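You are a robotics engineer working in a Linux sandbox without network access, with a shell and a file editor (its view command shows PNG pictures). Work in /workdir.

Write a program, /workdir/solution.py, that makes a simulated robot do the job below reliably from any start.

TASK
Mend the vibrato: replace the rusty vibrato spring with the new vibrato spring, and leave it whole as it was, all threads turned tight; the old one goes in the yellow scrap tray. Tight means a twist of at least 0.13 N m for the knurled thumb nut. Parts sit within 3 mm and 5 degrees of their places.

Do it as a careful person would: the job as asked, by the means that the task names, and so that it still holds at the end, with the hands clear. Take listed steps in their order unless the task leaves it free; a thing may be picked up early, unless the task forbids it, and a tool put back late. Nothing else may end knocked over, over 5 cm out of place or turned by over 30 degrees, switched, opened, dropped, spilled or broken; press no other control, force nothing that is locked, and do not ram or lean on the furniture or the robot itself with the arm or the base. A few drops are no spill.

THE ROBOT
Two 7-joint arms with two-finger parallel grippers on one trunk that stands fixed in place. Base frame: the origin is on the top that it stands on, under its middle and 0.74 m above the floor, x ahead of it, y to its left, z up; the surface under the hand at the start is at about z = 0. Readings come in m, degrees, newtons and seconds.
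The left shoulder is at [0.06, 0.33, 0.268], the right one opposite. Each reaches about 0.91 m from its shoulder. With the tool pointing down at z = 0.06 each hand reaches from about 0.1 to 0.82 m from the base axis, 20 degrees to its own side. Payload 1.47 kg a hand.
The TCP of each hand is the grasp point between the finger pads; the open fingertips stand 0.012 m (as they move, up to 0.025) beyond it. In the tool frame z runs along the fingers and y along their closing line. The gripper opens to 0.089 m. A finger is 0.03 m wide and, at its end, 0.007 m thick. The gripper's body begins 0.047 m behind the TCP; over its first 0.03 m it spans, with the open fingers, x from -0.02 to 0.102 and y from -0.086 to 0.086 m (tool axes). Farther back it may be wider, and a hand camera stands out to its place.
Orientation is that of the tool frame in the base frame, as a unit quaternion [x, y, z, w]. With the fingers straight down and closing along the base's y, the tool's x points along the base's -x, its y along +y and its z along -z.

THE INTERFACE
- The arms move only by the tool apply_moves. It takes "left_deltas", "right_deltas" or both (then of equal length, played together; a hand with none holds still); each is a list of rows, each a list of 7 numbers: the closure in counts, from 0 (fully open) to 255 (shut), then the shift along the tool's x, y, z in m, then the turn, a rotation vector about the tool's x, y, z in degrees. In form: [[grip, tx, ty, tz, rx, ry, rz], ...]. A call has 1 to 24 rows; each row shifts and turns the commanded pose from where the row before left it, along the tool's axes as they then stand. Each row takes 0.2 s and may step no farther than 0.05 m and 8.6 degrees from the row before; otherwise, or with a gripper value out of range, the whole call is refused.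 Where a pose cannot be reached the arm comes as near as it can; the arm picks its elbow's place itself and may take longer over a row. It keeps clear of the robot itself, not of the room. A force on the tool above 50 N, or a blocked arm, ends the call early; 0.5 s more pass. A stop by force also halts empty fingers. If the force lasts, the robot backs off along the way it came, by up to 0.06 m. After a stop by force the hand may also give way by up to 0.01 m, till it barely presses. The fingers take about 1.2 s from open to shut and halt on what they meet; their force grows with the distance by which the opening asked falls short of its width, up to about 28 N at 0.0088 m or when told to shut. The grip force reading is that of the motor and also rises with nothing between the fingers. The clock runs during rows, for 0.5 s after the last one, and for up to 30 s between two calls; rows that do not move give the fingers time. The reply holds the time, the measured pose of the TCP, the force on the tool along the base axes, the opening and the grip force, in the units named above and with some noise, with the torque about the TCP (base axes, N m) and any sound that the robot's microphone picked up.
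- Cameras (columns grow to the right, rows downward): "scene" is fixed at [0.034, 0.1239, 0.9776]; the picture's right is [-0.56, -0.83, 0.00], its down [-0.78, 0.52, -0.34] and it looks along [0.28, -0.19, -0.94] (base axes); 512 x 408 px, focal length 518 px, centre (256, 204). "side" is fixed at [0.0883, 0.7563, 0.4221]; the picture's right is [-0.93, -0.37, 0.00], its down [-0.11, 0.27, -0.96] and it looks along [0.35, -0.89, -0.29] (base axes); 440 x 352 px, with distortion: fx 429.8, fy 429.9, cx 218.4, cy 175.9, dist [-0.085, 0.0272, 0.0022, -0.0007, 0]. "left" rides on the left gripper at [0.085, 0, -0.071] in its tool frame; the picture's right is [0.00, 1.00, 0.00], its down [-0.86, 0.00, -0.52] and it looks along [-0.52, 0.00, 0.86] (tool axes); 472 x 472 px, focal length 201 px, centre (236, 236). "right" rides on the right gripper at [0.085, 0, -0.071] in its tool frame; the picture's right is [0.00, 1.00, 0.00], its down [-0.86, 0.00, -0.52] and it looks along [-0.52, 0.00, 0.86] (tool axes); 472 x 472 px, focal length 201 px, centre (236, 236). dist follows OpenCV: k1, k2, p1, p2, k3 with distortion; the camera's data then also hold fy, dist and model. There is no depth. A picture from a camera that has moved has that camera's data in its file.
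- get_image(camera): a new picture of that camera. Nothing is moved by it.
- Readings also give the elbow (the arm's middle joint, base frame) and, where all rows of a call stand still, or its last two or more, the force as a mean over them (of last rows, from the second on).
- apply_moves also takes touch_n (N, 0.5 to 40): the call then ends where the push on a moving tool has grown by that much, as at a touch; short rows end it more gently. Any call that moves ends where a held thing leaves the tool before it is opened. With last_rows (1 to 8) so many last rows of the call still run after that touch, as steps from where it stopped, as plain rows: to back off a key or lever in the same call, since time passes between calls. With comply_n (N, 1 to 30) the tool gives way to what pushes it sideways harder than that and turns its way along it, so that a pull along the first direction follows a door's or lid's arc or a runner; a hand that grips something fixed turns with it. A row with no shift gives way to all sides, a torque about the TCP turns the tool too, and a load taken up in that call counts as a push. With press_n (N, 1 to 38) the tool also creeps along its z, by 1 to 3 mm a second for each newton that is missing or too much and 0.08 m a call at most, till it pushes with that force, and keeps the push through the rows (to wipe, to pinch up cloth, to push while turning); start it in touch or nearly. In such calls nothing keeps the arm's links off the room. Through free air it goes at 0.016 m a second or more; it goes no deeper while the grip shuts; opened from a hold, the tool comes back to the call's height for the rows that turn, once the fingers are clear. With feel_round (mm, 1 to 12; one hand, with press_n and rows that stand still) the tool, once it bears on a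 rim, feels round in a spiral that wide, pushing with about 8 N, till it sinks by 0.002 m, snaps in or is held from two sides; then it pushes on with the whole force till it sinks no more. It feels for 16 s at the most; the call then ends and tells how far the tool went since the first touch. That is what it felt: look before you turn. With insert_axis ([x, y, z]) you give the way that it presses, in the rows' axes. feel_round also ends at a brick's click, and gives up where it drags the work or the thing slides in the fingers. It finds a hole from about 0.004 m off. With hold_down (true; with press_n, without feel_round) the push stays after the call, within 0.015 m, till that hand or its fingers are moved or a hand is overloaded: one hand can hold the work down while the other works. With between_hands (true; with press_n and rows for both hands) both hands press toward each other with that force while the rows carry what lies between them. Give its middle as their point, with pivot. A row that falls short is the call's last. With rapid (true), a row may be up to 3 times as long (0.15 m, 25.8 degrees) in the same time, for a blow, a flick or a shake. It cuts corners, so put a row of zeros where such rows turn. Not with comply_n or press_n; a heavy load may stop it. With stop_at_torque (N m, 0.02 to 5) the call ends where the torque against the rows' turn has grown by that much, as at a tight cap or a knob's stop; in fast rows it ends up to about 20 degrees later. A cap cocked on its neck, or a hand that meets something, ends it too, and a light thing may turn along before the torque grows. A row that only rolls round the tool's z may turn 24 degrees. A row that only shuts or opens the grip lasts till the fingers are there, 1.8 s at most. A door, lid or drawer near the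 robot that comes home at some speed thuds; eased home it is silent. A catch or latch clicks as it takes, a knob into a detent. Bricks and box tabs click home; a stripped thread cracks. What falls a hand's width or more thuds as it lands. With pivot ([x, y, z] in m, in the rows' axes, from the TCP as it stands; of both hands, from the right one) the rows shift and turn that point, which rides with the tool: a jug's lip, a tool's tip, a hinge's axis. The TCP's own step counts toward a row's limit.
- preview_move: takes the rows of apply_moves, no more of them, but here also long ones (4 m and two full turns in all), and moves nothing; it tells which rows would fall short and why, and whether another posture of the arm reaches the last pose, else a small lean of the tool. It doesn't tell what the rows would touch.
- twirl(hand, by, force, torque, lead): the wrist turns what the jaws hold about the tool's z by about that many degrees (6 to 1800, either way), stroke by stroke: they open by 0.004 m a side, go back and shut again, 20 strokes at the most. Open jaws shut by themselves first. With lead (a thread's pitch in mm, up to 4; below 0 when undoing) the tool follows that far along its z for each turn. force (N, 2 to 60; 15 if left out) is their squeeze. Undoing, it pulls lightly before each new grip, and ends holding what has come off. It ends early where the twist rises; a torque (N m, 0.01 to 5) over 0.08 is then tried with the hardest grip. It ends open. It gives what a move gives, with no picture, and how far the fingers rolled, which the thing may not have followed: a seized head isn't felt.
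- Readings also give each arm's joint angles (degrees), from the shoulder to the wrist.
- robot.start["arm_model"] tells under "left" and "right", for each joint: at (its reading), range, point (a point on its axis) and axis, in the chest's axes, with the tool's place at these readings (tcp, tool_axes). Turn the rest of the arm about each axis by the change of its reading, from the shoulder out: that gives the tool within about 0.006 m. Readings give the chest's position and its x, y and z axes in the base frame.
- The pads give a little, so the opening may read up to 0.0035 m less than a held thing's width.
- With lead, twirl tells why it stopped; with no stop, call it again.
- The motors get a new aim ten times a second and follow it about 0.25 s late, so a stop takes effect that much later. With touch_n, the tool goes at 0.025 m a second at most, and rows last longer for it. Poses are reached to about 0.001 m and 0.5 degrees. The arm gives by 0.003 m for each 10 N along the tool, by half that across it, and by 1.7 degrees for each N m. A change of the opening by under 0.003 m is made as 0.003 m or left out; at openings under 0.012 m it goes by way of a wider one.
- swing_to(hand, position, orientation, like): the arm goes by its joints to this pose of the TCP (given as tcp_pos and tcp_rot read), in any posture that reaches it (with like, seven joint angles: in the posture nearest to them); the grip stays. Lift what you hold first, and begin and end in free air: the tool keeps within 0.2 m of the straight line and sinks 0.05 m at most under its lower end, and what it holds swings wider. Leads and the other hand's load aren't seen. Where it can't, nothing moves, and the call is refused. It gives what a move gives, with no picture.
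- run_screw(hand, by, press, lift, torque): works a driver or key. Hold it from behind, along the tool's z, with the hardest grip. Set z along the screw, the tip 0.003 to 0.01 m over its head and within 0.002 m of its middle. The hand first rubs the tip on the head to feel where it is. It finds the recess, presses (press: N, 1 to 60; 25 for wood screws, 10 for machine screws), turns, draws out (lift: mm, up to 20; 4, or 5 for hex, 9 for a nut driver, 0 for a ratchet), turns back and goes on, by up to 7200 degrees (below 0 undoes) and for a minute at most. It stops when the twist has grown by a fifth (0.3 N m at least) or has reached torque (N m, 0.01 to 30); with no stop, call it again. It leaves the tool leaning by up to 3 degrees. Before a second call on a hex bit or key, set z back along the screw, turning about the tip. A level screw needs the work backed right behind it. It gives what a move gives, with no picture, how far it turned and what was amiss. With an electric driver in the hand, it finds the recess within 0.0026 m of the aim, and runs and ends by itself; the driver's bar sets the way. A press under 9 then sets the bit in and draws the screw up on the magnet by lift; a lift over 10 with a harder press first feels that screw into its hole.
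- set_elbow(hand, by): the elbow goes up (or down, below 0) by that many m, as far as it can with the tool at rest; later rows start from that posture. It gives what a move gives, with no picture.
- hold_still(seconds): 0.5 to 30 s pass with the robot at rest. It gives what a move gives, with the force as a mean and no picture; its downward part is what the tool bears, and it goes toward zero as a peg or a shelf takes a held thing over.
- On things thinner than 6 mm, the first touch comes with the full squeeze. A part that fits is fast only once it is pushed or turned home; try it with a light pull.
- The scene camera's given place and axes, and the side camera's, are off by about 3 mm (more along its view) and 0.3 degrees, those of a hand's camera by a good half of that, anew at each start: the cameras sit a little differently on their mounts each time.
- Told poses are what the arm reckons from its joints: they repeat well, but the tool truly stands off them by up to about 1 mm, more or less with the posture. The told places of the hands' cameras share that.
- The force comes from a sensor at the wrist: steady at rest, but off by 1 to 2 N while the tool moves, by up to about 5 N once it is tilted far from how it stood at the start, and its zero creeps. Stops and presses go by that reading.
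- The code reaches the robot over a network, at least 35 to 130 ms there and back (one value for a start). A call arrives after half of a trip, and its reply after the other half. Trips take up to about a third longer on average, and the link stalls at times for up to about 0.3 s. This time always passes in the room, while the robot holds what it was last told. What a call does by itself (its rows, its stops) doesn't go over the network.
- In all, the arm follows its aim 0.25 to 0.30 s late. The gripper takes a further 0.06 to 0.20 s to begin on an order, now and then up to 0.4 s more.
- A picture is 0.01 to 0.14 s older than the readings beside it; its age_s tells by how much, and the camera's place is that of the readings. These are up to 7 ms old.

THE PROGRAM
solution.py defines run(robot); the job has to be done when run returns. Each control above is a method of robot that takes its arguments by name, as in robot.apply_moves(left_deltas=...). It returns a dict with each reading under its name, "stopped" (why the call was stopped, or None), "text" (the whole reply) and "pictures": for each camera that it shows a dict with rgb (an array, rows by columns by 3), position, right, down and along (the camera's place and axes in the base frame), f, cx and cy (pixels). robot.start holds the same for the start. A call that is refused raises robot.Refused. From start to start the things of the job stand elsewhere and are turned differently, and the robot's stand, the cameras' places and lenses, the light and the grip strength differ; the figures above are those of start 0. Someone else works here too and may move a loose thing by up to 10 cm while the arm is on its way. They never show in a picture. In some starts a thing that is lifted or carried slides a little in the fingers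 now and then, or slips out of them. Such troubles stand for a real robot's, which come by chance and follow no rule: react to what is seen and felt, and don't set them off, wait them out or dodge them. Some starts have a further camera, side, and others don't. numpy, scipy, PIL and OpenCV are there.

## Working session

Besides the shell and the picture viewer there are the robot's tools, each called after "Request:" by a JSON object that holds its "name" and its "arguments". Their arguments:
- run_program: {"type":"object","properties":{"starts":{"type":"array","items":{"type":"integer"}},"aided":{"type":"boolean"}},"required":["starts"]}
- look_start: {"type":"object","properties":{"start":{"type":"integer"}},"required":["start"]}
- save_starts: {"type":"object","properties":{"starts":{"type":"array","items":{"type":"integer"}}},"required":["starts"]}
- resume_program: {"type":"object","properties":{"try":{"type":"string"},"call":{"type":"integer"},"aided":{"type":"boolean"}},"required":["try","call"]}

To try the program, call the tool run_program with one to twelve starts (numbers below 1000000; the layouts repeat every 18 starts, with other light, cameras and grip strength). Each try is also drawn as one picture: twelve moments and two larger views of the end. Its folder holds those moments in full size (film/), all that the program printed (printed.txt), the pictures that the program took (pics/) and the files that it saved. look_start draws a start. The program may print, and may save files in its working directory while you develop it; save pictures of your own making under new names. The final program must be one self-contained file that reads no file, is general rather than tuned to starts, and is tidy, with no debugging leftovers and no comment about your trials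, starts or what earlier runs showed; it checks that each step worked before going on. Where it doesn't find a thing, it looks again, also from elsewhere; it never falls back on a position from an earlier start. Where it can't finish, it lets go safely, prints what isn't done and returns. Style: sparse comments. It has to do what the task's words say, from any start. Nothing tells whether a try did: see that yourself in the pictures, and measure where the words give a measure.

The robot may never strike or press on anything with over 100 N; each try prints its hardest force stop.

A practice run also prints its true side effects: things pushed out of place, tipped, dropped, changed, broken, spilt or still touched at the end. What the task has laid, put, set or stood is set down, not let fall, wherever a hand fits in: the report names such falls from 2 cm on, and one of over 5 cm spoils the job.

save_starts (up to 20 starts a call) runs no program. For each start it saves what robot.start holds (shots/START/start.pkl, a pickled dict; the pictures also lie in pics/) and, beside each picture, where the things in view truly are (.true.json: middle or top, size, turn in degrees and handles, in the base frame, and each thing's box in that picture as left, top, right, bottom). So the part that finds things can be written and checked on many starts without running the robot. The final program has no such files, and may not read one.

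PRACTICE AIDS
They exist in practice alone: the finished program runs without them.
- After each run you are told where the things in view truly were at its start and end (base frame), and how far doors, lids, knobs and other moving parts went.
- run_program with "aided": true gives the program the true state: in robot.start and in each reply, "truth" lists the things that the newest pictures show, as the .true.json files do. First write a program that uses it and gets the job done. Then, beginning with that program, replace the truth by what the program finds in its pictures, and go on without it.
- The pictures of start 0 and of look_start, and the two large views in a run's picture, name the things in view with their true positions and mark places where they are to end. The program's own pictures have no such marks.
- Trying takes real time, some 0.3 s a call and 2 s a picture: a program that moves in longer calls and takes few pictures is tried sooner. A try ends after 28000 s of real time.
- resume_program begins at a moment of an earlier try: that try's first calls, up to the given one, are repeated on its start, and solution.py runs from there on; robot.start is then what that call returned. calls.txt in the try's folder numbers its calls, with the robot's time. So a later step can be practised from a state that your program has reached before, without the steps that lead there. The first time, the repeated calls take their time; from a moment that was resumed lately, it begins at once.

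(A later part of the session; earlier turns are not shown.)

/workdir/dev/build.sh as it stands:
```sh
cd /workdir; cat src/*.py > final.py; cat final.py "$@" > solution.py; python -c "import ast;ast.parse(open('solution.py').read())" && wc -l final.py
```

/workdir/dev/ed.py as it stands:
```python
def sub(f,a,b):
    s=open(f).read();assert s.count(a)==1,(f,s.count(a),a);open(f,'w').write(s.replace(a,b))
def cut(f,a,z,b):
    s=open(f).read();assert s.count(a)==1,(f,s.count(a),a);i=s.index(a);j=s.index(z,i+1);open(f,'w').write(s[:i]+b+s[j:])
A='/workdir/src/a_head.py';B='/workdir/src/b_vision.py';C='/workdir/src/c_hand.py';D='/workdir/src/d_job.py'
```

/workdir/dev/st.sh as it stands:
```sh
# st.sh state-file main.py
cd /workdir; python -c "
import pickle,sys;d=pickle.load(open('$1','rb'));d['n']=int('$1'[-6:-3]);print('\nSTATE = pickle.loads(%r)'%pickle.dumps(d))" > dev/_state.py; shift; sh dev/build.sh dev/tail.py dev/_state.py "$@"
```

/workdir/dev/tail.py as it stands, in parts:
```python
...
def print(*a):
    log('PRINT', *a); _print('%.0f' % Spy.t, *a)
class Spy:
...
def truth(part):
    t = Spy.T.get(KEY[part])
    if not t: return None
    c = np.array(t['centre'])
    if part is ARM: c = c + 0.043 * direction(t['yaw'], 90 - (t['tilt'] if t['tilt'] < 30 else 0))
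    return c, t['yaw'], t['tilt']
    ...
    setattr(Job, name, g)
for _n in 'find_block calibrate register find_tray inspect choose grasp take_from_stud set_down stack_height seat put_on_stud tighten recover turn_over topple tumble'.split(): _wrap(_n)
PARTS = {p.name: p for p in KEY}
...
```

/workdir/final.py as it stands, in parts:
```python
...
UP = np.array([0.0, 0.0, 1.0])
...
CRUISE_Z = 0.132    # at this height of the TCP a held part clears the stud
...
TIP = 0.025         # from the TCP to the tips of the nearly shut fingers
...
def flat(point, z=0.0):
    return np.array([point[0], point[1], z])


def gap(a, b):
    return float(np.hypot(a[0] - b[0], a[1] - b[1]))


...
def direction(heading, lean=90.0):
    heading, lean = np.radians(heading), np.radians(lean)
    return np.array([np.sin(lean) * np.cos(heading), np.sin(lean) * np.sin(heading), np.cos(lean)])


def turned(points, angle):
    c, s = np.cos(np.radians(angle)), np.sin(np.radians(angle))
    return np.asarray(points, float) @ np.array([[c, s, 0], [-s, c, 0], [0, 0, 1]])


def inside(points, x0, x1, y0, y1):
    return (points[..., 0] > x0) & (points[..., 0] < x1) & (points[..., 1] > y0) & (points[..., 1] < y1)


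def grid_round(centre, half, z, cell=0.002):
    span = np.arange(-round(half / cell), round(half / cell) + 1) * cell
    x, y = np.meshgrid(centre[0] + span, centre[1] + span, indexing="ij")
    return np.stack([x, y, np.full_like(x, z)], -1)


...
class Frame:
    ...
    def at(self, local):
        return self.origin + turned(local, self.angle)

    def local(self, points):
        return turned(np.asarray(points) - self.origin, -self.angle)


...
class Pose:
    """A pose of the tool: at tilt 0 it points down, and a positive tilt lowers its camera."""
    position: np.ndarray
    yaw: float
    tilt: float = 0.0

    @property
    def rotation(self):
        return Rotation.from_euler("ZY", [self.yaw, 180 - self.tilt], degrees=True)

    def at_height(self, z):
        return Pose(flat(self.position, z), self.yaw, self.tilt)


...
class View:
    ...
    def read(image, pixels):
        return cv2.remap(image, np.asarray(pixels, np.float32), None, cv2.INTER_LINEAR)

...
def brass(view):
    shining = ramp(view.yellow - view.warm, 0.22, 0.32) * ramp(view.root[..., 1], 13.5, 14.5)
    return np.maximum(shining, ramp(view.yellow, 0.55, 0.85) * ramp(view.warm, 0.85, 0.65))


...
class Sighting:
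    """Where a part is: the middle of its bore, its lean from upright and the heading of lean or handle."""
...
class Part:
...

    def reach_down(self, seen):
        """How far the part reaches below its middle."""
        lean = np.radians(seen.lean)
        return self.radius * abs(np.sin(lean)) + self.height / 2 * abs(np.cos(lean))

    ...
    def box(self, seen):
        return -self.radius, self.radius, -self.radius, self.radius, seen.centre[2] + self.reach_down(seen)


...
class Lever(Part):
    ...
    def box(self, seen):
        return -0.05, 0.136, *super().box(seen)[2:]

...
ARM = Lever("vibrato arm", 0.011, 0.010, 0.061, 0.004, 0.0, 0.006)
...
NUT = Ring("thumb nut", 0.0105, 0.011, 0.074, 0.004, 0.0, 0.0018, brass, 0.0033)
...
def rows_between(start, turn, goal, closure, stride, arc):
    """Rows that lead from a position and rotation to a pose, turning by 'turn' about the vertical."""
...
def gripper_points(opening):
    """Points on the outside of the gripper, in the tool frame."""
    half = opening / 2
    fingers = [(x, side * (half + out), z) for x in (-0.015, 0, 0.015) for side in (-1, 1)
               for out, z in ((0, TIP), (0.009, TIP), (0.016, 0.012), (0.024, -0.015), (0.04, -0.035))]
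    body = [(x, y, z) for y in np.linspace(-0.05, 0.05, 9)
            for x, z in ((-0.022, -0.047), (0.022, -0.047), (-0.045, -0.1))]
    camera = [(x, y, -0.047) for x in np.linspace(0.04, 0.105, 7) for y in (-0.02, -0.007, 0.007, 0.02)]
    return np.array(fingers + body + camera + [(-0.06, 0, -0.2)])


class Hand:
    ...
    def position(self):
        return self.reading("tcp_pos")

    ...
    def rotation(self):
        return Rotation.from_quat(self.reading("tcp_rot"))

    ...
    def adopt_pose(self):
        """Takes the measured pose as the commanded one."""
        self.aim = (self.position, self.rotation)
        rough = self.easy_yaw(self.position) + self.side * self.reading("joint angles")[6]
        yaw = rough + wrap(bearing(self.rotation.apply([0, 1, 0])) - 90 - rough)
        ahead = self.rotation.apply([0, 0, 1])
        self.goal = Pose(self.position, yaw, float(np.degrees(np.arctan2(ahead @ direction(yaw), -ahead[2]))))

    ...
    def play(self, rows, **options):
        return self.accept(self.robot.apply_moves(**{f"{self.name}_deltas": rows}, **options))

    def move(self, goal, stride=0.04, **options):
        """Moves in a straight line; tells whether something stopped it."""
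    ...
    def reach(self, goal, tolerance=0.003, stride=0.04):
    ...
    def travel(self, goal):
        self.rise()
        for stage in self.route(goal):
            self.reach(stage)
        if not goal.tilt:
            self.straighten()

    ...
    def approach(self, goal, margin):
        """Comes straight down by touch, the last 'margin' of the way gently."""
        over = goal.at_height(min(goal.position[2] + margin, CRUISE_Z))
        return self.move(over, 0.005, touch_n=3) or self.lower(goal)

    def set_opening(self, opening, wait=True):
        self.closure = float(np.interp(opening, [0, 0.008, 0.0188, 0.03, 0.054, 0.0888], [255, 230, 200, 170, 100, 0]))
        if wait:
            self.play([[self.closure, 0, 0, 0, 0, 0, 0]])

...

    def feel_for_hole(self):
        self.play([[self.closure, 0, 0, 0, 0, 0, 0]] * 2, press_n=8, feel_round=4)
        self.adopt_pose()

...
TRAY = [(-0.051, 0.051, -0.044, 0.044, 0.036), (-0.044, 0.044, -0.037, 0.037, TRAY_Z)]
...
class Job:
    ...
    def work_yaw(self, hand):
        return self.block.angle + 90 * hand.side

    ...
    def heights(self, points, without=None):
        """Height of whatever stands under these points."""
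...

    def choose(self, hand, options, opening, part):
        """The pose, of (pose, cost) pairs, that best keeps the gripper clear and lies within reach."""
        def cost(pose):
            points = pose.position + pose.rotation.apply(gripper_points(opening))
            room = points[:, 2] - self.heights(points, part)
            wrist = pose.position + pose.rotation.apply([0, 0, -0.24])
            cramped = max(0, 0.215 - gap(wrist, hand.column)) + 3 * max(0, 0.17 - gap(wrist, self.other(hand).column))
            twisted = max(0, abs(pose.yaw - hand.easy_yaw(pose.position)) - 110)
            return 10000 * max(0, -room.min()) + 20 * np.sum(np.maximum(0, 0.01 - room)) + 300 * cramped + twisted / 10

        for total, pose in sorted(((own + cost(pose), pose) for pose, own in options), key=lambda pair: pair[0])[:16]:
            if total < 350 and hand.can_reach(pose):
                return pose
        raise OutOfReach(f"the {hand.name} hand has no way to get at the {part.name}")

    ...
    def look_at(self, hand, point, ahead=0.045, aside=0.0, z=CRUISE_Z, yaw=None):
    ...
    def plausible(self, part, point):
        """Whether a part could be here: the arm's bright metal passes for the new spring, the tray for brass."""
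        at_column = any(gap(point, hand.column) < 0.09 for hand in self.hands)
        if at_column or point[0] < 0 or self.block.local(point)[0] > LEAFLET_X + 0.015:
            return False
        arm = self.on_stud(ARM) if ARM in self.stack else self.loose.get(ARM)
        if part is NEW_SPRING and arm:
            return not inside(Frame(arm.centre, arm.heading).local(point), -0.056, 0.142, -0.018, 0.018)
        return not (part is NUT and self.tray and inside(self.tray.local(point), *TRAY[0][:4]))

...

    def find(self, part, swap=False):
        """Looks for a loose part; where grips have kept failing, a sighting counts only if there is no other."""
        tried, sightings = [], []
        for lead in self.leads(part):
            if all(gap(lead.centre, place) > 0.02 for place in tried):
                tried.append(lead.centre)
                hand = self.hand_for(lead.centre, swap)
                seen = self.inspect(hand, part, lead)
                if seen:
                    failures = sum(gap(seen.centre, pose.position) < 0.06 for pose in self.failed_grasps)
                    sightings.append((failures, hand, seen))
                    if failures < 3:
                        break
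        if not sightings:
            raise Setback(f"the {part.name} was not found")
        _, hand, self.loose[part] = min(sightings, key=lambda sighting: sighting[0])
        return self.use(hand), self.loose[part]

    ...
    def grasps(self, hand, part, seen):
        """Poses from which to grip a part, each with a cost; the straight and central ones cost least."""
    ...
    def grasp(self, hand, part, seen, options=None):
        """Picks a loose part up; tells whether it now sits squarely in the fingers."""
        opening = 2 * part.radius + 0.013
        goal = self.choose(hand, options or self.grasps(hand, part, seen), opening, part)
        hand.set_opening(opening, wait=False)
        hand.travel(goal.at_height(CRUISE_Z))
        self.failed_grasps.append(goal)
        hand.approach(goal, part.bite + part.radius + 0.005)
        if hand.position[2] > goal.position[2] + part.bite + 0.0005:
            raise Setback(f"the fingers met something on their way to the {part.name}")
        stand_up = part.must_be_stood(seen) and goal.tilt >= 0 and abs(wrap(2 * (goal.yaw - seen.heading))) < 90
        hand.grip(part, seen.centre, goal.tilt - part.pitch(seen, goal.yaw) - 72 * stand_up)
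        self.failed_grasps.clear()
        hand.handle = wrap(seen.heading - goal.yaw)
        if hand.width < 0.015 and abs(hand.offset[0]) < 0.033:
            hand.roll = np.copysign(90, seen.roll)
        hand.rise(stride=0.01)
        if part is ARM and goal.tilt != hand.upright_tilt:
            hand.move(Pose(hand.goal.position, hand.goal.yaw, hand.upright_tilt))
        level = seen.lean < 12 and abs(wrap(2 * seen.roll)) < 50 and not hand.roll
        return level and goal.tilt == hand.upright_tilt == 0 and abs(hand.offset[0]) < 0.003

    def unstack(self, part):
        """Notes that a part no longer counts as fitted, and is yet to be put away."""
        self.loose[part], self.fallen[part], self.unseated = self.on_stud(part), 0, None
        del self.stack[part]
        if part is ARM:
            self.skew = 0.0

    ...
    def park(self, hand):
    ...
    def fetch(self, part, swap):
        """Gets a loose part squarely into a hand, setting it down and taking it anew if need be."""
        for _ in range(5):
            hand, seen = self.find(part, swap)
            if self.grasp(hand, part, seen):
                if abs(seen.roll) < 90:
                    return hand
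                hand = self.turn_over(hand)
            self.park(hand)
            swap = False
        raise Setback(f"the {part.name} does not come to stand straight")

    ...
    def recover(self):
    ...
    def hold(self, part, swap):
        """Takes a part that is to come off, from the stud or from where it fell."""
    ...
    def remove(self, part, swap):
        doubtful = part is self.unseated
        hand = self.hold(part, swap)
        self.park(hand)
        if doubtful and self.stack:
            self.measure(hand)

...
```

```bash
cd /workdir && python - <<'E'
exec(open('dev/ed.py').read())
sub(C,'for x in (-0.015, 0, 0.015) for side in (-1, 1)','for x in np.linspace(-0.015, 0.015, 5) for side in (-1, 1)')
sub(C,'''    def feel_for_hole(self):''','''    def wipe(self, vector):
        """Moves sideways while pressing down lightly."""
        goal = Pose(self.goal.position + vector, self.goal.yaw, self.goal.tilt)
        self.play(rows_between(self.aim, 0, goal, self.closure, 0.003, 8.4), press_n=4)
        self.adopt_pose()

    def feel_for_hole(self):''')
cut(D,'    def choose(self, hand, options, opening, part):','            wrist = pose','''    def room(self, pose, opening, part):
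        """How high each point of the gripper stands over what is under it, the part aside."""
        points = pose.position + pose.rotation.apply(gripper_points(opening))
        return points[:, 2] - self.heights(points, part)

    def choose(self, hand, options, opening, part):
        """The pose, of (pose, cost) pairs, that best keeps the gripper clear and lies within reach."""
        def cost(pose):
            room = self.room(pose, opening, part)
''')
sub(D,'+ 20 * np.sum(np.maximum(0, 0.01 - room))','+ 12 * np.sum(np.maximum(0, 0.01 - room))')
sub(D,'''    def unstack(self, part):''','''    def way_out(self, part, seen):
        """The shift along its support that brings a part into the most open place nearby."""
        grid = grid_round(seen.centre, 0.08, 0, 0.003)
        rise = self.heights(grid, part) - (seen.centre[2] - part.reach_down(seen))
        walls, spread = grid[rise > 0.004], 0.3 * rise[rise > 0.004].clip(0, 0.04)

        def clearance(point, spread=0):
            return np.min(np.linalg.norm(walls - flat(point), axis=-1) - spread, initial=0.033)

        def worth(shift):
            path = seen.centre + np.linspace(0.2, 1, 5)[:, None] * shift
            scrape = max(0, min(part.radius, clearance(seen.centre)) - min(map(clearance, path)))
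            sinks = self.heights(path, part).min() < self.heights(seen.centre, part)
            return clearance(path[-1], spread) - 0.15 * np.linalg.norm(shift) - 5 * scrape - 0.008 * sinks

        return max((length * direction(heading) for length in (0.015, 0.03, 0.045) for heading in range(0, 360, 15)),
                   key=worth)

    def draw_out(self, hand, part, seen):
        """Slides a part out of a tight place, with the shut fingertips on top of it."""
        top, shift = seen.centre + UP * (part.reach_down(seen) + TIP), self.way_out(part, seen)
        options = []
        for yaw, along, across in product(range(0, 360, 15), (0, -0.006, 0.006, -0.011, 0.011), (0, -0.005, 0.005)):
            pose = hand.pose(top + turned([along, across, 0], yaw), yaw)
            scrape = -min(self.room(Pose(pose.position + share * shift, yaw), 0, part).min() for share in (0.5, 1))
            options.append((pose, 500 * abs(along) + 1000 * abs(across) + 5000 * max(0, scrape)))
        goal = self.choose(hand, options, 0, part)
        hand.set_opening(0, wait=False)
        hand.travel(goal.at_height(CRUISE_Z))
        hand.approach(goal.at_height(top[2] - 0.004), 0.014)
        if abs(hand.position[2] - top[2]) < 0.003:
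            hand.wipe(shift)
            seen.centre = seen.centre + shift
        hand.rise()

    def expose(self, part, swap):
        """Finds a loose part, and draws it out where no grip has room or several have failed."""
        hand, seen = self.find(part, swap)
        room = max(self.room(pose, part.opening, part).min() for pose, _ in self.grasps(hand, part, seen))
        if part is not ARM and (room < -0.002 or self.failures(seen) % 3 == 2):
            self.draw_out(hand, part, seen)
            return self.find(part, swap)
        return hand, seen

    def unstack(self, part):''')
sub(D,'''                    failures = sum(gap(seen.centre, pose.position) < 0.06 for pose in self.failed_grasps)
                    sightings.append((failures, hand, seen))
                    if failures < 3:
                        break
''','''                    sightings.append((hand, seen))
                    if self.failures(seen) < 4:
                        break
''')
sub(D,'_, hand, self.loose[part] = min(sightings, key=lambda sighting: sighting[0])','hand, self.loose[part] = min(sightings, key=lambda pair: self.failures(pair[1]))')
sub(D,'''    def find(self, part, swap=False):''','''    def failures(self, seen):
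        return sum(gap(seen.centre, pose.position) < 0.06 for pose in self.failed_grasps)

    def find(self, part, swap=False):''')
sub(D,'''        opening = 2 * part.radius + 0.013
        goal = self.choose(hand, options or self.grasps(hand, part, seen), opening, part)
        hand.set_opening(opening, wait=False)''','''        goal = self.choose(hand, options or self.grasps(hand, part, seen), part.opening, part)
        hand.set_opening(part.opening, wait=False)''')
sub(B,'''    def reach_down(self, seen):
        """How far''','''    @property
    def opening(self):
        return 2 * self.radius + 0.013

    def reach_down(self, seen):
        """How far''')
sub(D,'''            hand, seen = self.find(part, swap)
            if self.grasp(''','''            hand, seen = self.expose(part, swap)
            if self.grasp(''')
sub(D,'''            hand, seen = self.find(part, swap)
            self.grasp(hand, part, seen)
        return hand''','''            hand, seen = self.expose(part, swap)
            self.grasp(hand, part, seen)
        return hand''')
sub(D,'''        return not (part is NUT and self.tray and inside(self.tray.local(point), *TRAY[0][:4]))''','''        in_tray = self.tray and inside(self.tray.local(point), *TRAY[0][:4])
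        return part is not NUT or not (in_tray or gap(point, self.block.origin) > 0.38)''')
sub(D,'the tray for brass."""','tray and cloth for brass."""')
sub('dev/tail.py',"turn_over topple tumble'","turn_over topple tumble draw_out way_out'")
E
cat > dev/m1.py <<'E'
def main(job):
    job.left.closure = 255
    job.loose[NUT] = Sighting(np.array([0.311, 0.102, 0.04]), 0, 0, 1.0); job.fallen[NUT] = 1
    job.remove(NUT, False); print('parked', job.loose[NUT])
E
sh dev/st.sh runs/043_start120/state_036.st dev/m1.py
```

```text
1447 final.py
```

Request:
{"name": "resume_program", "arguments": {"try": "043_start120", "call": 36, "aided": true}}

```text
start 120: the program ran to its end; ended at 288 s after 31 calls; force stops 0; side effects: none; picture: runs/044_start120/film.png
truly, at the start (base frame, m): new vibrato spring middle [0.194, -0.117, 0.013], turned -28.0 degrees; vibrato arm middle [0.282, 0.123, 0.066], turned -90.0 degrees; fibre washer middle [0.282, 0.08, 0.072], turned -90.0 degrees; knurled thumb nut middle [0.282, 0.08, 0.079], turned -90.0 degrees; rusty vibrato spring middle [0.282, 0.08, 0.048], turned -90.0 degrees; scrap tray top [0.303, -0.155, 0.016], turned -90.0 degrees; yellow scrap tray middle [0.303, -0.155, 0.024], turned -90.0 degrees; vibrato leaflet middle [0.616, 0.095, 0.133], turned -89.0 degrees; vibrato tailpiece middle [0.318, 0.08, 0.048], turned -90.0 degrees; grey work board middle [0.333, 0.09, 0.012], turned -90.0 degrees
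truly, at the end (base frame, m): new vibrato spring middle [0.194, -0.117, 0.013], turned -28.0 degrees; vibrato arm middle [0.282, 0.124, 0.066], turned -90.0 degrees; fibre washer middle [0.282, 0.08, 0.073], turned -90.0 degrees; knurled thumb nut middle [0.417, 0.153, 0.018], turned 164.0 degrees; rusty vibrato spring middle [0.282, 0.081, 0.049], turned -90.0 degrees; scrap tray top [0.303, -0.155, 0.016], turned -90.0 degrees; grey work board middle [0.333, 0.09, 0.012], turned -90.0 degrees; vibrato tailpiece middle [0.318, 0.08, 0.048], turned -90.0 degrees; vibrato leaflet middle [0.616, 0.095, 0.133], turned -89.0 degrees; polishing cloth middle [0.196, -0.48, 0.018], its own corners [[0.13, -0.416, 0.001], [0.101, -0.496, 0.023], [0.252, -0.476, 0.001], [0.221, -0.374, 0.001]], 25% lying open; yellow scrap tray middle [0.303, -0.155, 0.024], turned -90.0 degrees; folded red t-shirt middle [0.172, -0.742, 0.029], turned -89.0 degrees; folded red t-shirt middle [0.179, -0.739, 0.009], turned -91.0 degrees
288 parked Sighting(centre=array([0.4174, 0.1529, 0.0178]), lean=0, heading=np.float64(270.0), quality=1.0, roll=0.0)
```

```bash
cd /workdir && cut -c1-170 runs/044_start120/log.txt | sed 's/array//g; s/J \[[^]]*\]//' | head -50
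```

```text
> inspect left thumb nut S([0.311 0.102 0.04 ] lean 0 head 0.0 q 1.00) 51:24
37    l 241.9 apply 24  [0.2724, 0.1447, 0.1321] Fz -0.5 op 0.0887   
38    l 242.8 apply 1  [0.2707, 0.1465, 0.1326] Fz -0.3 op 0.0887   
39    pic 039_left
40    l 244.2 apply 3  [0.3516, 0.1471, 0.1321] Fz -0.1 op 0.0887   
41    pic 041_left
42    l 245.6 apply 2  [0.3666, 0.0964, 0.1322] Fz -0.2 op 0.0887   
43    pic 043_left
< inspect S([0.3117 0.103  0.0395] lean 0 head 0.0 q 0.74) ('truth', (([0.311, 0.102, 0.04 ]), -105.0, 180), 'err', ([ 0.7,  1. , -0.5]))
> draw_out left thumb nut S([0.3117 0.103  0.0395] lean 0 head 0.0 q 0.74) 51:31
> way_out thumb nut S([0.3117 0.103  0.0395] lean 0 head 0.0 q 0.74) 51:31
< way_out [ 0.0212 -0.0212  0.    ] 
< choose P([0.3117 0.103  0.07  ] 180 0) 
45    l 249.2 apply 11  [0.3116, 0.1032, 0.1329] Fz -0.2 op 0.0   
46    l 252.1 apply 11 {'touch_n': 3} [0.3114, 0.1032, 0.0792] Fz -0.1 op 0.0   
47    l 254.1 apply 7 {'touch_n': 3.0} [0.3116, 0.1029, 0.0697] Fz 0.4 op 0.0  stopped in row 7 (left hand): TOUCH; the commanded pose now l
48    l 256.7 apply 10 {'press_n': 4} [0.3319, 0.0818, 0.0698] Fz 3.9 op 0.0   
49    l 258.1 apply 4  [0.3327, 0.0818, 0.1304] Fz -0.2 op 0.0   
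> inspect left thumb nut S([0.3329 0.0817 0.0395] lean 0 head 0.0 q 0.74) 51:40
50    l 260.9 apply 11  [0.2931, 0.1263, 0.1309] Fz -0.2 op 0.0885   
51    pic 051_left
52    l 262.2 apply 2  [0.3726, 0.1279, 0.1307] Fz -0.2 op 0.0885   
53    pic 053_left
54    l 263.5 apply 2  [0.3876, 0.0762, 0.1307] Fz -0.2 op 0.0885   
55    pic 055_left
< inspect S([0.3277 0.0863 0.0395] lean 0 head 0.0 q 0.73) ('truth', (([0.328, 0.086, 0.04 ]), -106.0, 180), 'err', ([-0.3,  0.3, -0.5]))
> grasp left thumb nut S([0.3277 0.0863 0.0395] lean 0 head 0.0 q 0.73) 51:44
< choose P([0.3277 0.0863 0.0605] 180 0) 
57    l 266.8 apply 11  [0.3277, 0.0867, 0.1313] Fz -0.1 op 0.0335   
58    l 269.6 apply 11 {'touch_n': 3} [0.328, 0.0862, 0.0796] Fz -0.1 op 0.0335   
59    l 272.2 apply 10 {'touch_n': 3.0} [0.3276, 0.0865, 0.0602] Fz -0.6 op 0.0335   
60    l 273.6 apply 1  [0.3276, 0.0865, 0.0602] Fz -0.3 op 0.0213   
61    l 275.9 apply 8  [0.3273, 0.0865, 0.1319] Fz -0.8 op 0.0213   
< grasp True 
> set_down left  51:51
< choose P([0.4172 0.1527 0.0382] 90 0) 
63    l 278.9 apply 11  [0.4181, 0.1528, 0.1311] Fz -0.6 op 0.0213   
64    l 282.9 apply 17 {'touch_n': 3} [0.4172, 0.153, 0.0495] Fz -0.7 op 0.0213   
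65    l 285.2 apply 15 {'touch_n': 3.0} [0.4174, 0.153, 0.0385] Fz -0.2 op 0.0213  stopped in row 8 (left hand): TOUCH; the commanded pose n
66    l 286.4 apply 1  [0.4174, 0.153, 0.0384] Fz -0.4 op 0.0333   
67    l 288.0 apply 5  [0.4171, 0.1531, 0.1318] Fz -0.2 op 0.0333   
PRINT parked Sighting(centre=([0.4174, 0.1529, 0.0178]), lean=0, heading=np.float64(270.0), quality=1.0, roll=0.0)
REAL 36.129128217697144 2.074850476
```

```bash
cd /workdir && cat > dev/m_drop2.py <<'E'

def toss(job, hand, rng, part, box):
    p = job.block.at([rng.uniform(*box[:2]), rng.uniform(*box[2:]), CRUISE_Z])
    yaw = job.work_yaw(hand) + rng.uniform(-50, 50)
    try:
        hand.travel(hand.pose(p, yaw, rng.choice([0, 0, -10, -25]))); hand.held = None; hand.set_opening(0.045); hand.lost = part
    except Setback as e: print(e)
    job.recover(); hand.move(hand.pose(hand.position, yaw)); job.robot.hold_still(seconds=1.5)
def drops(job, part, box, n, seed):
    rng = np.random.default_rng(seed)
    for k in range(n):
        n0 = Spy.n; swap = False; msgs = []
        for attempt in range(1, 8):
            try:
                hand = job.hold(part, swap); break
            except (Setback, job.robot.Refused) as e:
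                msgs.append(str(e)[4:22]); job.recover(); hand = None
                swap ^= isinstance(e, OutOfReach) or attempt % 2 == 0
        print(k, 'got' if hand else 'FAILED', n0, Spy.n, msgs)
        if not hand or k == n - 1: return hand and job.park(hand)
        toss(job, hand, rng, part, box)
        job.look_at(hand, hand.position, 0.05, 0, 0.2); t = truth(part)
        print('   landed', t and (job.block.local(t[0]) * 1e3).round(), t and t[2])
E
cat > dev/m1.py <<'E'
def main(job):
    job.left.closure = 255
    job.loose[NUT] = Sighting(np.array([0.311, 0.102, 0.04]), 0, 0, 1.0)
    drops(job, NUT, (0.022, 0.07, -0.04, 0.055), 14, 1)
E
sh dev/st.sh runs/043_start120/state_036.st dev/m_drop2.py dev/m1.py
```

```text
1447 final.py
```

Request:
{"name": "resume_program", "arguments": {"try": "043_start120", "call": 36, "aided": true}}

```text
start 120: the program ran to its end; ended at 1218 s after 675 calls; force stops 0; side effects: none; picture: runs/045_start120/film.png
truly, at the start (base frame, m): new vibrato spring middle [0.194, -0.117, 0.013], turned -28.0 degrees; vibrato arm middle [0.282, 0.123, 0.066], turned -90.0 degrees; fibre washer middle [0.282, 0.08, 0.072], turned -90.0 degrees; knurled thumb nut middle [0.282, 0.08, 0.079], turned -90.0 degrees; rusty vibrato spring middle [0.282, 0.08, 0.048], turned -90.0 degrees; scrap tray top [0.303, -0.155, 0.016], turned -90.0 degrees; yellow scrap tray middle [0.303, -0.155, 0.024], turned -90.0 degrees; vibrato leaflet middle [0.616, 0.095, 0.133], turned -89.0 degrees; vibrato tailpiece middle [0.318, 0.08, 0.048], turned -90.0 degrees; grey work board middle [0.333, 0.09, 0.012], turned -90.0 degrees
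truly, at the end (base frame, m): new vibrato spring middle [0.194, -0.117, 0.013], turned -28.0 degrees; vibrato arm middle [0.281, 0.122, 0.074], turned -78.0 degrees; fibre washer middle [0.289, 0.079, 0.078], turned -80.0 degrees; knurled thumb nut middle [0.331, 0.112, 0.051], turned -145.0 degrees; rusty vibrato spring middle [0.292, 0.08, 0.055], turned -79.0 degrees; scrap tray top [0.305, -0.155, 0.016], turned -90.0 degrees; yellow scrap tray middle [0.305, -0.155, 0.024], turned -90.0 degrees; polishing cloth middle [0.196, -0.48, 0.018], its own corners [[0.13, -0.416, 0.001], [0.101, -0.496, 0.023], [0.252, -0.476, 0.001], [0.221, -0.374, 0.001]], 25% lying open; vibrato tailpiece middle [0.327, 0.087, 0.058], turned -80.0 degrees; grey work board middle [0.333, 0.09, 0.012], turned -90.0 degrees; vibrato leaflet middle [0.616, 0.095, 0.133], turned -89.0 degrees; folded red t-shirt middle [0.172, -0.742, 0.029], turned -89.0 degrees; folded red t-shirt middle [0.179, -0.739, 0.009], turned -91.0 degrees
276 0 got 36 61 []
287    landed [30. 66. 40.] 90
319 1 got 67 89 []
330    landed [ 52. -19.  40.] 0
344 2 got 95 109 []
353    landed [ 18. -17.  44.] 90
606 3 got 115 285 ['fingers met someth', 'fingers met someth', 'fingers met someth']
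614    landed [51. 29. 44.] 90
656 4 got 291 317 []
664    landed [ 23. -21.  40.] 0
702 5 got 323 351 []
709    landed [ 32. -14.  40.] 0
740 6 got 357 383 []
748    landed [31. -8. 40.] 0
797 7 got 389 429 ['thumb nut slipped ']
805    landed [ 49. -12.  40.] 0
822 8 got 435 451 []
829    landed [ 12. 175.  18.] 0
849 9 got 457 472 []
858    landed [53. 33. 44.] 90
1218 10 FAILED 478 711 ['thumb nut slipped ', 'fingers met someth', 'fingers met someth', 'fingers met someth', 'fingers met someth', 'fingers met someth', 'grip missed the th']
```

```bash
cd /workdir && cat > dev/br2.sh <<'E'
# br2.sh log from to
awk -v a=$2 -v b=$3 '/^[0-9]/{n=$1} n>=a && n<=b' $1 | grep -E "${4:-^< (inspect|choose|way_out)|PRINT|stopped|press_n}" | sed 's/array//g; s/np.float64//g; s/  */ /g; s/J \[[^]]*\]//; s/(\[/[/g; s/\])/]/g; s/the commanded.*//; s/stopped in row//; s/.truth., //; s/.touch_n.: //' | cut -c1-130
E
sh dev/br2.sh runs/045_start120/log.txt 478 720
```

```text
PRINT landed [53. 33. 44.] 90
< inspect S[0.3371 0.1153 0.0453] lean 49 head 93.4 q 0.71) (([0.335, 0.113, 0.044], 180.0, 90), 'err', [2.1, 2.3, 1.3])
< way_out [0. 0.045 0. ] 
< choose P[0.3371 0.1153 0.0818] 90 0) 
492 l 874.0 apply 8 {3.0} [0.3371, 0.1158, 0.0796] Fz -0.3 op 0.0   8 (left hand): TOUCH; 
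493 l 877.6 apply 15 {'press_n': 4} [0.3372, 0.1609, 0.0637] Fz -0.8 op 0.0  
< inspect S[0.3373 0.1139 0.0429] lean 71 head -158.2 q 0.77) (([0.335, 0.113, 0.046], -180.0, 58), 'err', [ 2.3, 0.9, -3.1])
< choose P[0.3425 0.116 0.0659] 202 -14) 
508 l 897.3 apply 7 [0.3425, 0.1163, 0.1206] Fz -5.4 op 0.022   7 (left hand): the held thing left the tool; 
< inspect S[0.3294 0.1119 0.0555] lean 0 head 0.0 q 0.73) (([0.329, 0.113, 0.051], -145.0, 6), 'err', [ 0.4, -1.1, 4.5])
< choose P[0.3294 0.1119 0.0765] 90 0) 
522 l 915.6 apply 10 {3.0} [0.3297, 0.1114, 0.0834] Fz -0.6 op 0.0335   9 (left hand): TOUCH; 
< inspect S[0.3272 0.1138 0.0555] lean 0 head 0.0 q 0.82) (([0.329, 0.113, 0.051], -145.0, 6), 'err', [-1.8, 0.8, 4.5])
< choose P[0.3272 0.1138 0.0765] -150 0) 
533 r 935.0 apply 10 {3.0} [0.3274, 0.1154, 0.084] Fz 1.0 op 0.034   9 (right hand): TOUCH; 
< inspect S[0.3273 0.114 0.0555] lean 0 head 0.0 q 0.82) (([0.329, 0.113, 0.051], -145.0, 6), 'err', [-1.7, 1. , 4.5])
< way_out [0.015 0. 0. ] 
< choose P[0.3273 0.114 0.086 ] -225 0) 
542 r 949.0 apply 7 {3.0} [0.3274, 0.1142, 0.0836] Fz 1.5 op 0.0   7 (right hand): TOUCH; 
543 r 950.9 apply 6 {'press_n': 4} [0.3426, 0.1144, 0.0803] Fz 1.9 op 0.0  
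< inspect S[0.3302 0.1134 0.0555] lean 0 head 0.0 q 0.82) (([0.331, 0.113, 0.051], -145.0, 6), 'err', [-0.8, 0.4, 4.5])
< choose P[0.3302 0.1134 0.0765] -30 0) 
552 r 964.7 apply 10 {3.0} [0.3302, 0.1137, 0.0849] Fz 1.3 op 0.0333   9 (right hand): TOUCH; 
< inspect S[0.3313 0.1122 0.0523] lean 0 head 0.0 q 0.75) (([0.331, 0.113, 0.051], -145.0, 6), 'err', [ 0.3, -0.8, 1.3])
< choose P[0.3383 0.1122 0.0733] 180 0) 
565 l 984.5 apply 10 {3.0} [0.3379, 0.1119, 0.0861] Fz -0.3 op 0.034   6 (left hand): TOUCH; 
< inspect S[0.3313 0.1122 0.0523] lean 0 head 0.0 q 0.75) (([0.331, 0.113, 0.051], -145.0, 6), 'err', [ 0.3, -0.8, 1.3])
< inspect S[0.3317 0.112 0.0534] lean 0 head 0.0 q 0.60) (([0.331, 0.113, 0.051], -145.0, 6), 'err', [ 0.7, -1. , 2.5])
< inspect None (([0.331, 0.113, 0.051], -145.0, 6), 'err', None)
< inspect S[ 0.3413 -0.195 0.0175] lean 0 head 0.0 q 0.67) (([0.331, 0.113, 0.051], -145.0, 6), 'err', [ 10.3, -308. , -33.5])
< way_out [-0.0116 -0.0435 0. ] 
< choose P[ 0.3413 -0.195 0.048 ] -90 0) 
616 r 1053.2 apply 15 {3} [0.3414, -0.195, 0.0603] Fz 0.8 op 0.0   15 (right hand): TOUCH; 
< inspect S[ 0.3367 -0.2013 0.0111] lean 15 head -151.1 q 0.67) (([0.331, 0.113, 0.051], -145.0, 6), 'err', [ 5.7, -314.3, -39.9])
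< choose P[ 0.3428 -0.198 0.0321] -151 0) 
629 r 1076.3 apply 10 {3.0} [0.3428, -0.1981, 0.0406] Fz 0.6 op 0.034   8 (right hand): TOUCH; 
< inspect None (([0.331, 0.112, 0.051], -145.0, 6), 'err', None)
< inspect None (([0.331, 0.112, 0.051], -145.0, 6), 'err', None)
< inspect None (([0.331, 0.112, 0.051], -145.0, 6), 'err', None)
< inspect S[0.3297 0.1123 0.052 ] lean 0 head 0.0 q 0.82) (([0.331, 0.112, 0.051], -145.0, 6), 'err', [-1.3, 0.3, 1. ])
< inspect S[0.3299 0.1123 0.0524] lean 0 head 0.0 q 0.79) (([0.331, 0.112, 0.051], -145.0, 6), 'err', [-1.1, 0.3, 1.4])
< inspect None (([0.331, 0.112, 0.051], -145.0, 6), 'err', None)
< inspect S[ 0.3293 -0.1982 0.0587] lean 106 head -90.0 q 0.68) (([0.331, 0.112, 0.051], -145.0, 6), 'err', [ -1.7, -310.2, 7.7])
< choose P[ 0.3293 -0.2085 0.0774] 90 18) 
PRINT 10 FAILED 478 711 ['thumb nut slipped ', 'fingers met someth', 'fingers met someth', 'fingers met someth', 'fingers met some
```

```bash
cd /workdir; ls; wc -l src/*.py; cat dev/build.sh; ls dev; ls runs | tail -30
```

```text
a.png
b.png
c.png
dev
final.py
m_left0.png
m_left1.png
m_scene0.png
m_scene1.png
pics
runs
shots
solution.py
src
start0
tab.py
v.png
  139 src/a_head.py
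  451 src/b_vision.py
  209 src/c_hand.py
  648 src/d_job.py
 1447 total
cd /workdir; cat src/*.py > final.py; cat final.py "$@" > solution.py; python -c "import ast;ast.parse(open('solution.py').read())" && wc -l final.py
_state.py
base.py
br.sh
br2.sh
build.sh
cal.pkl
col.py
crops.py
e1.py
e2.py
e3.py
e4.py
e5.py
e6.py
ed.py
good_016.py
good_035.py
good_039.py
hand0.py
lib.py
lying.pkl
m1.py
m_drop.py
m_drop2.py
m_spring.py
maps.py
mont.py
o1.py
o2.py
pm.py
show.py
st.sh
t1.py
t10.py
t11.py
t12.py
t13.py
t14.py
t15.py
t16.py
t17.py
t18.py
t19.py
t2.py
t20.py
t21.py
t22.py
t23.py
t24.py
t3.py
t4.py
t5.py
t6.py
t7.py
t8.py
t9.py
tail.py
tri.py
038_start2
039_start100
039_start101
039_start102
039_start103
039_start104
039_start105
039_start106
039_start107
039_start108
039_start109
039_start110
039_start111
040_start111
041_start111
042_start112
042_start113
042_start114
042_start115
042_start116
042_start117
042_start118
042_start119
042_start120
042_start121
042_start122
042_start123
043_start120
044_start120
045_start120
```

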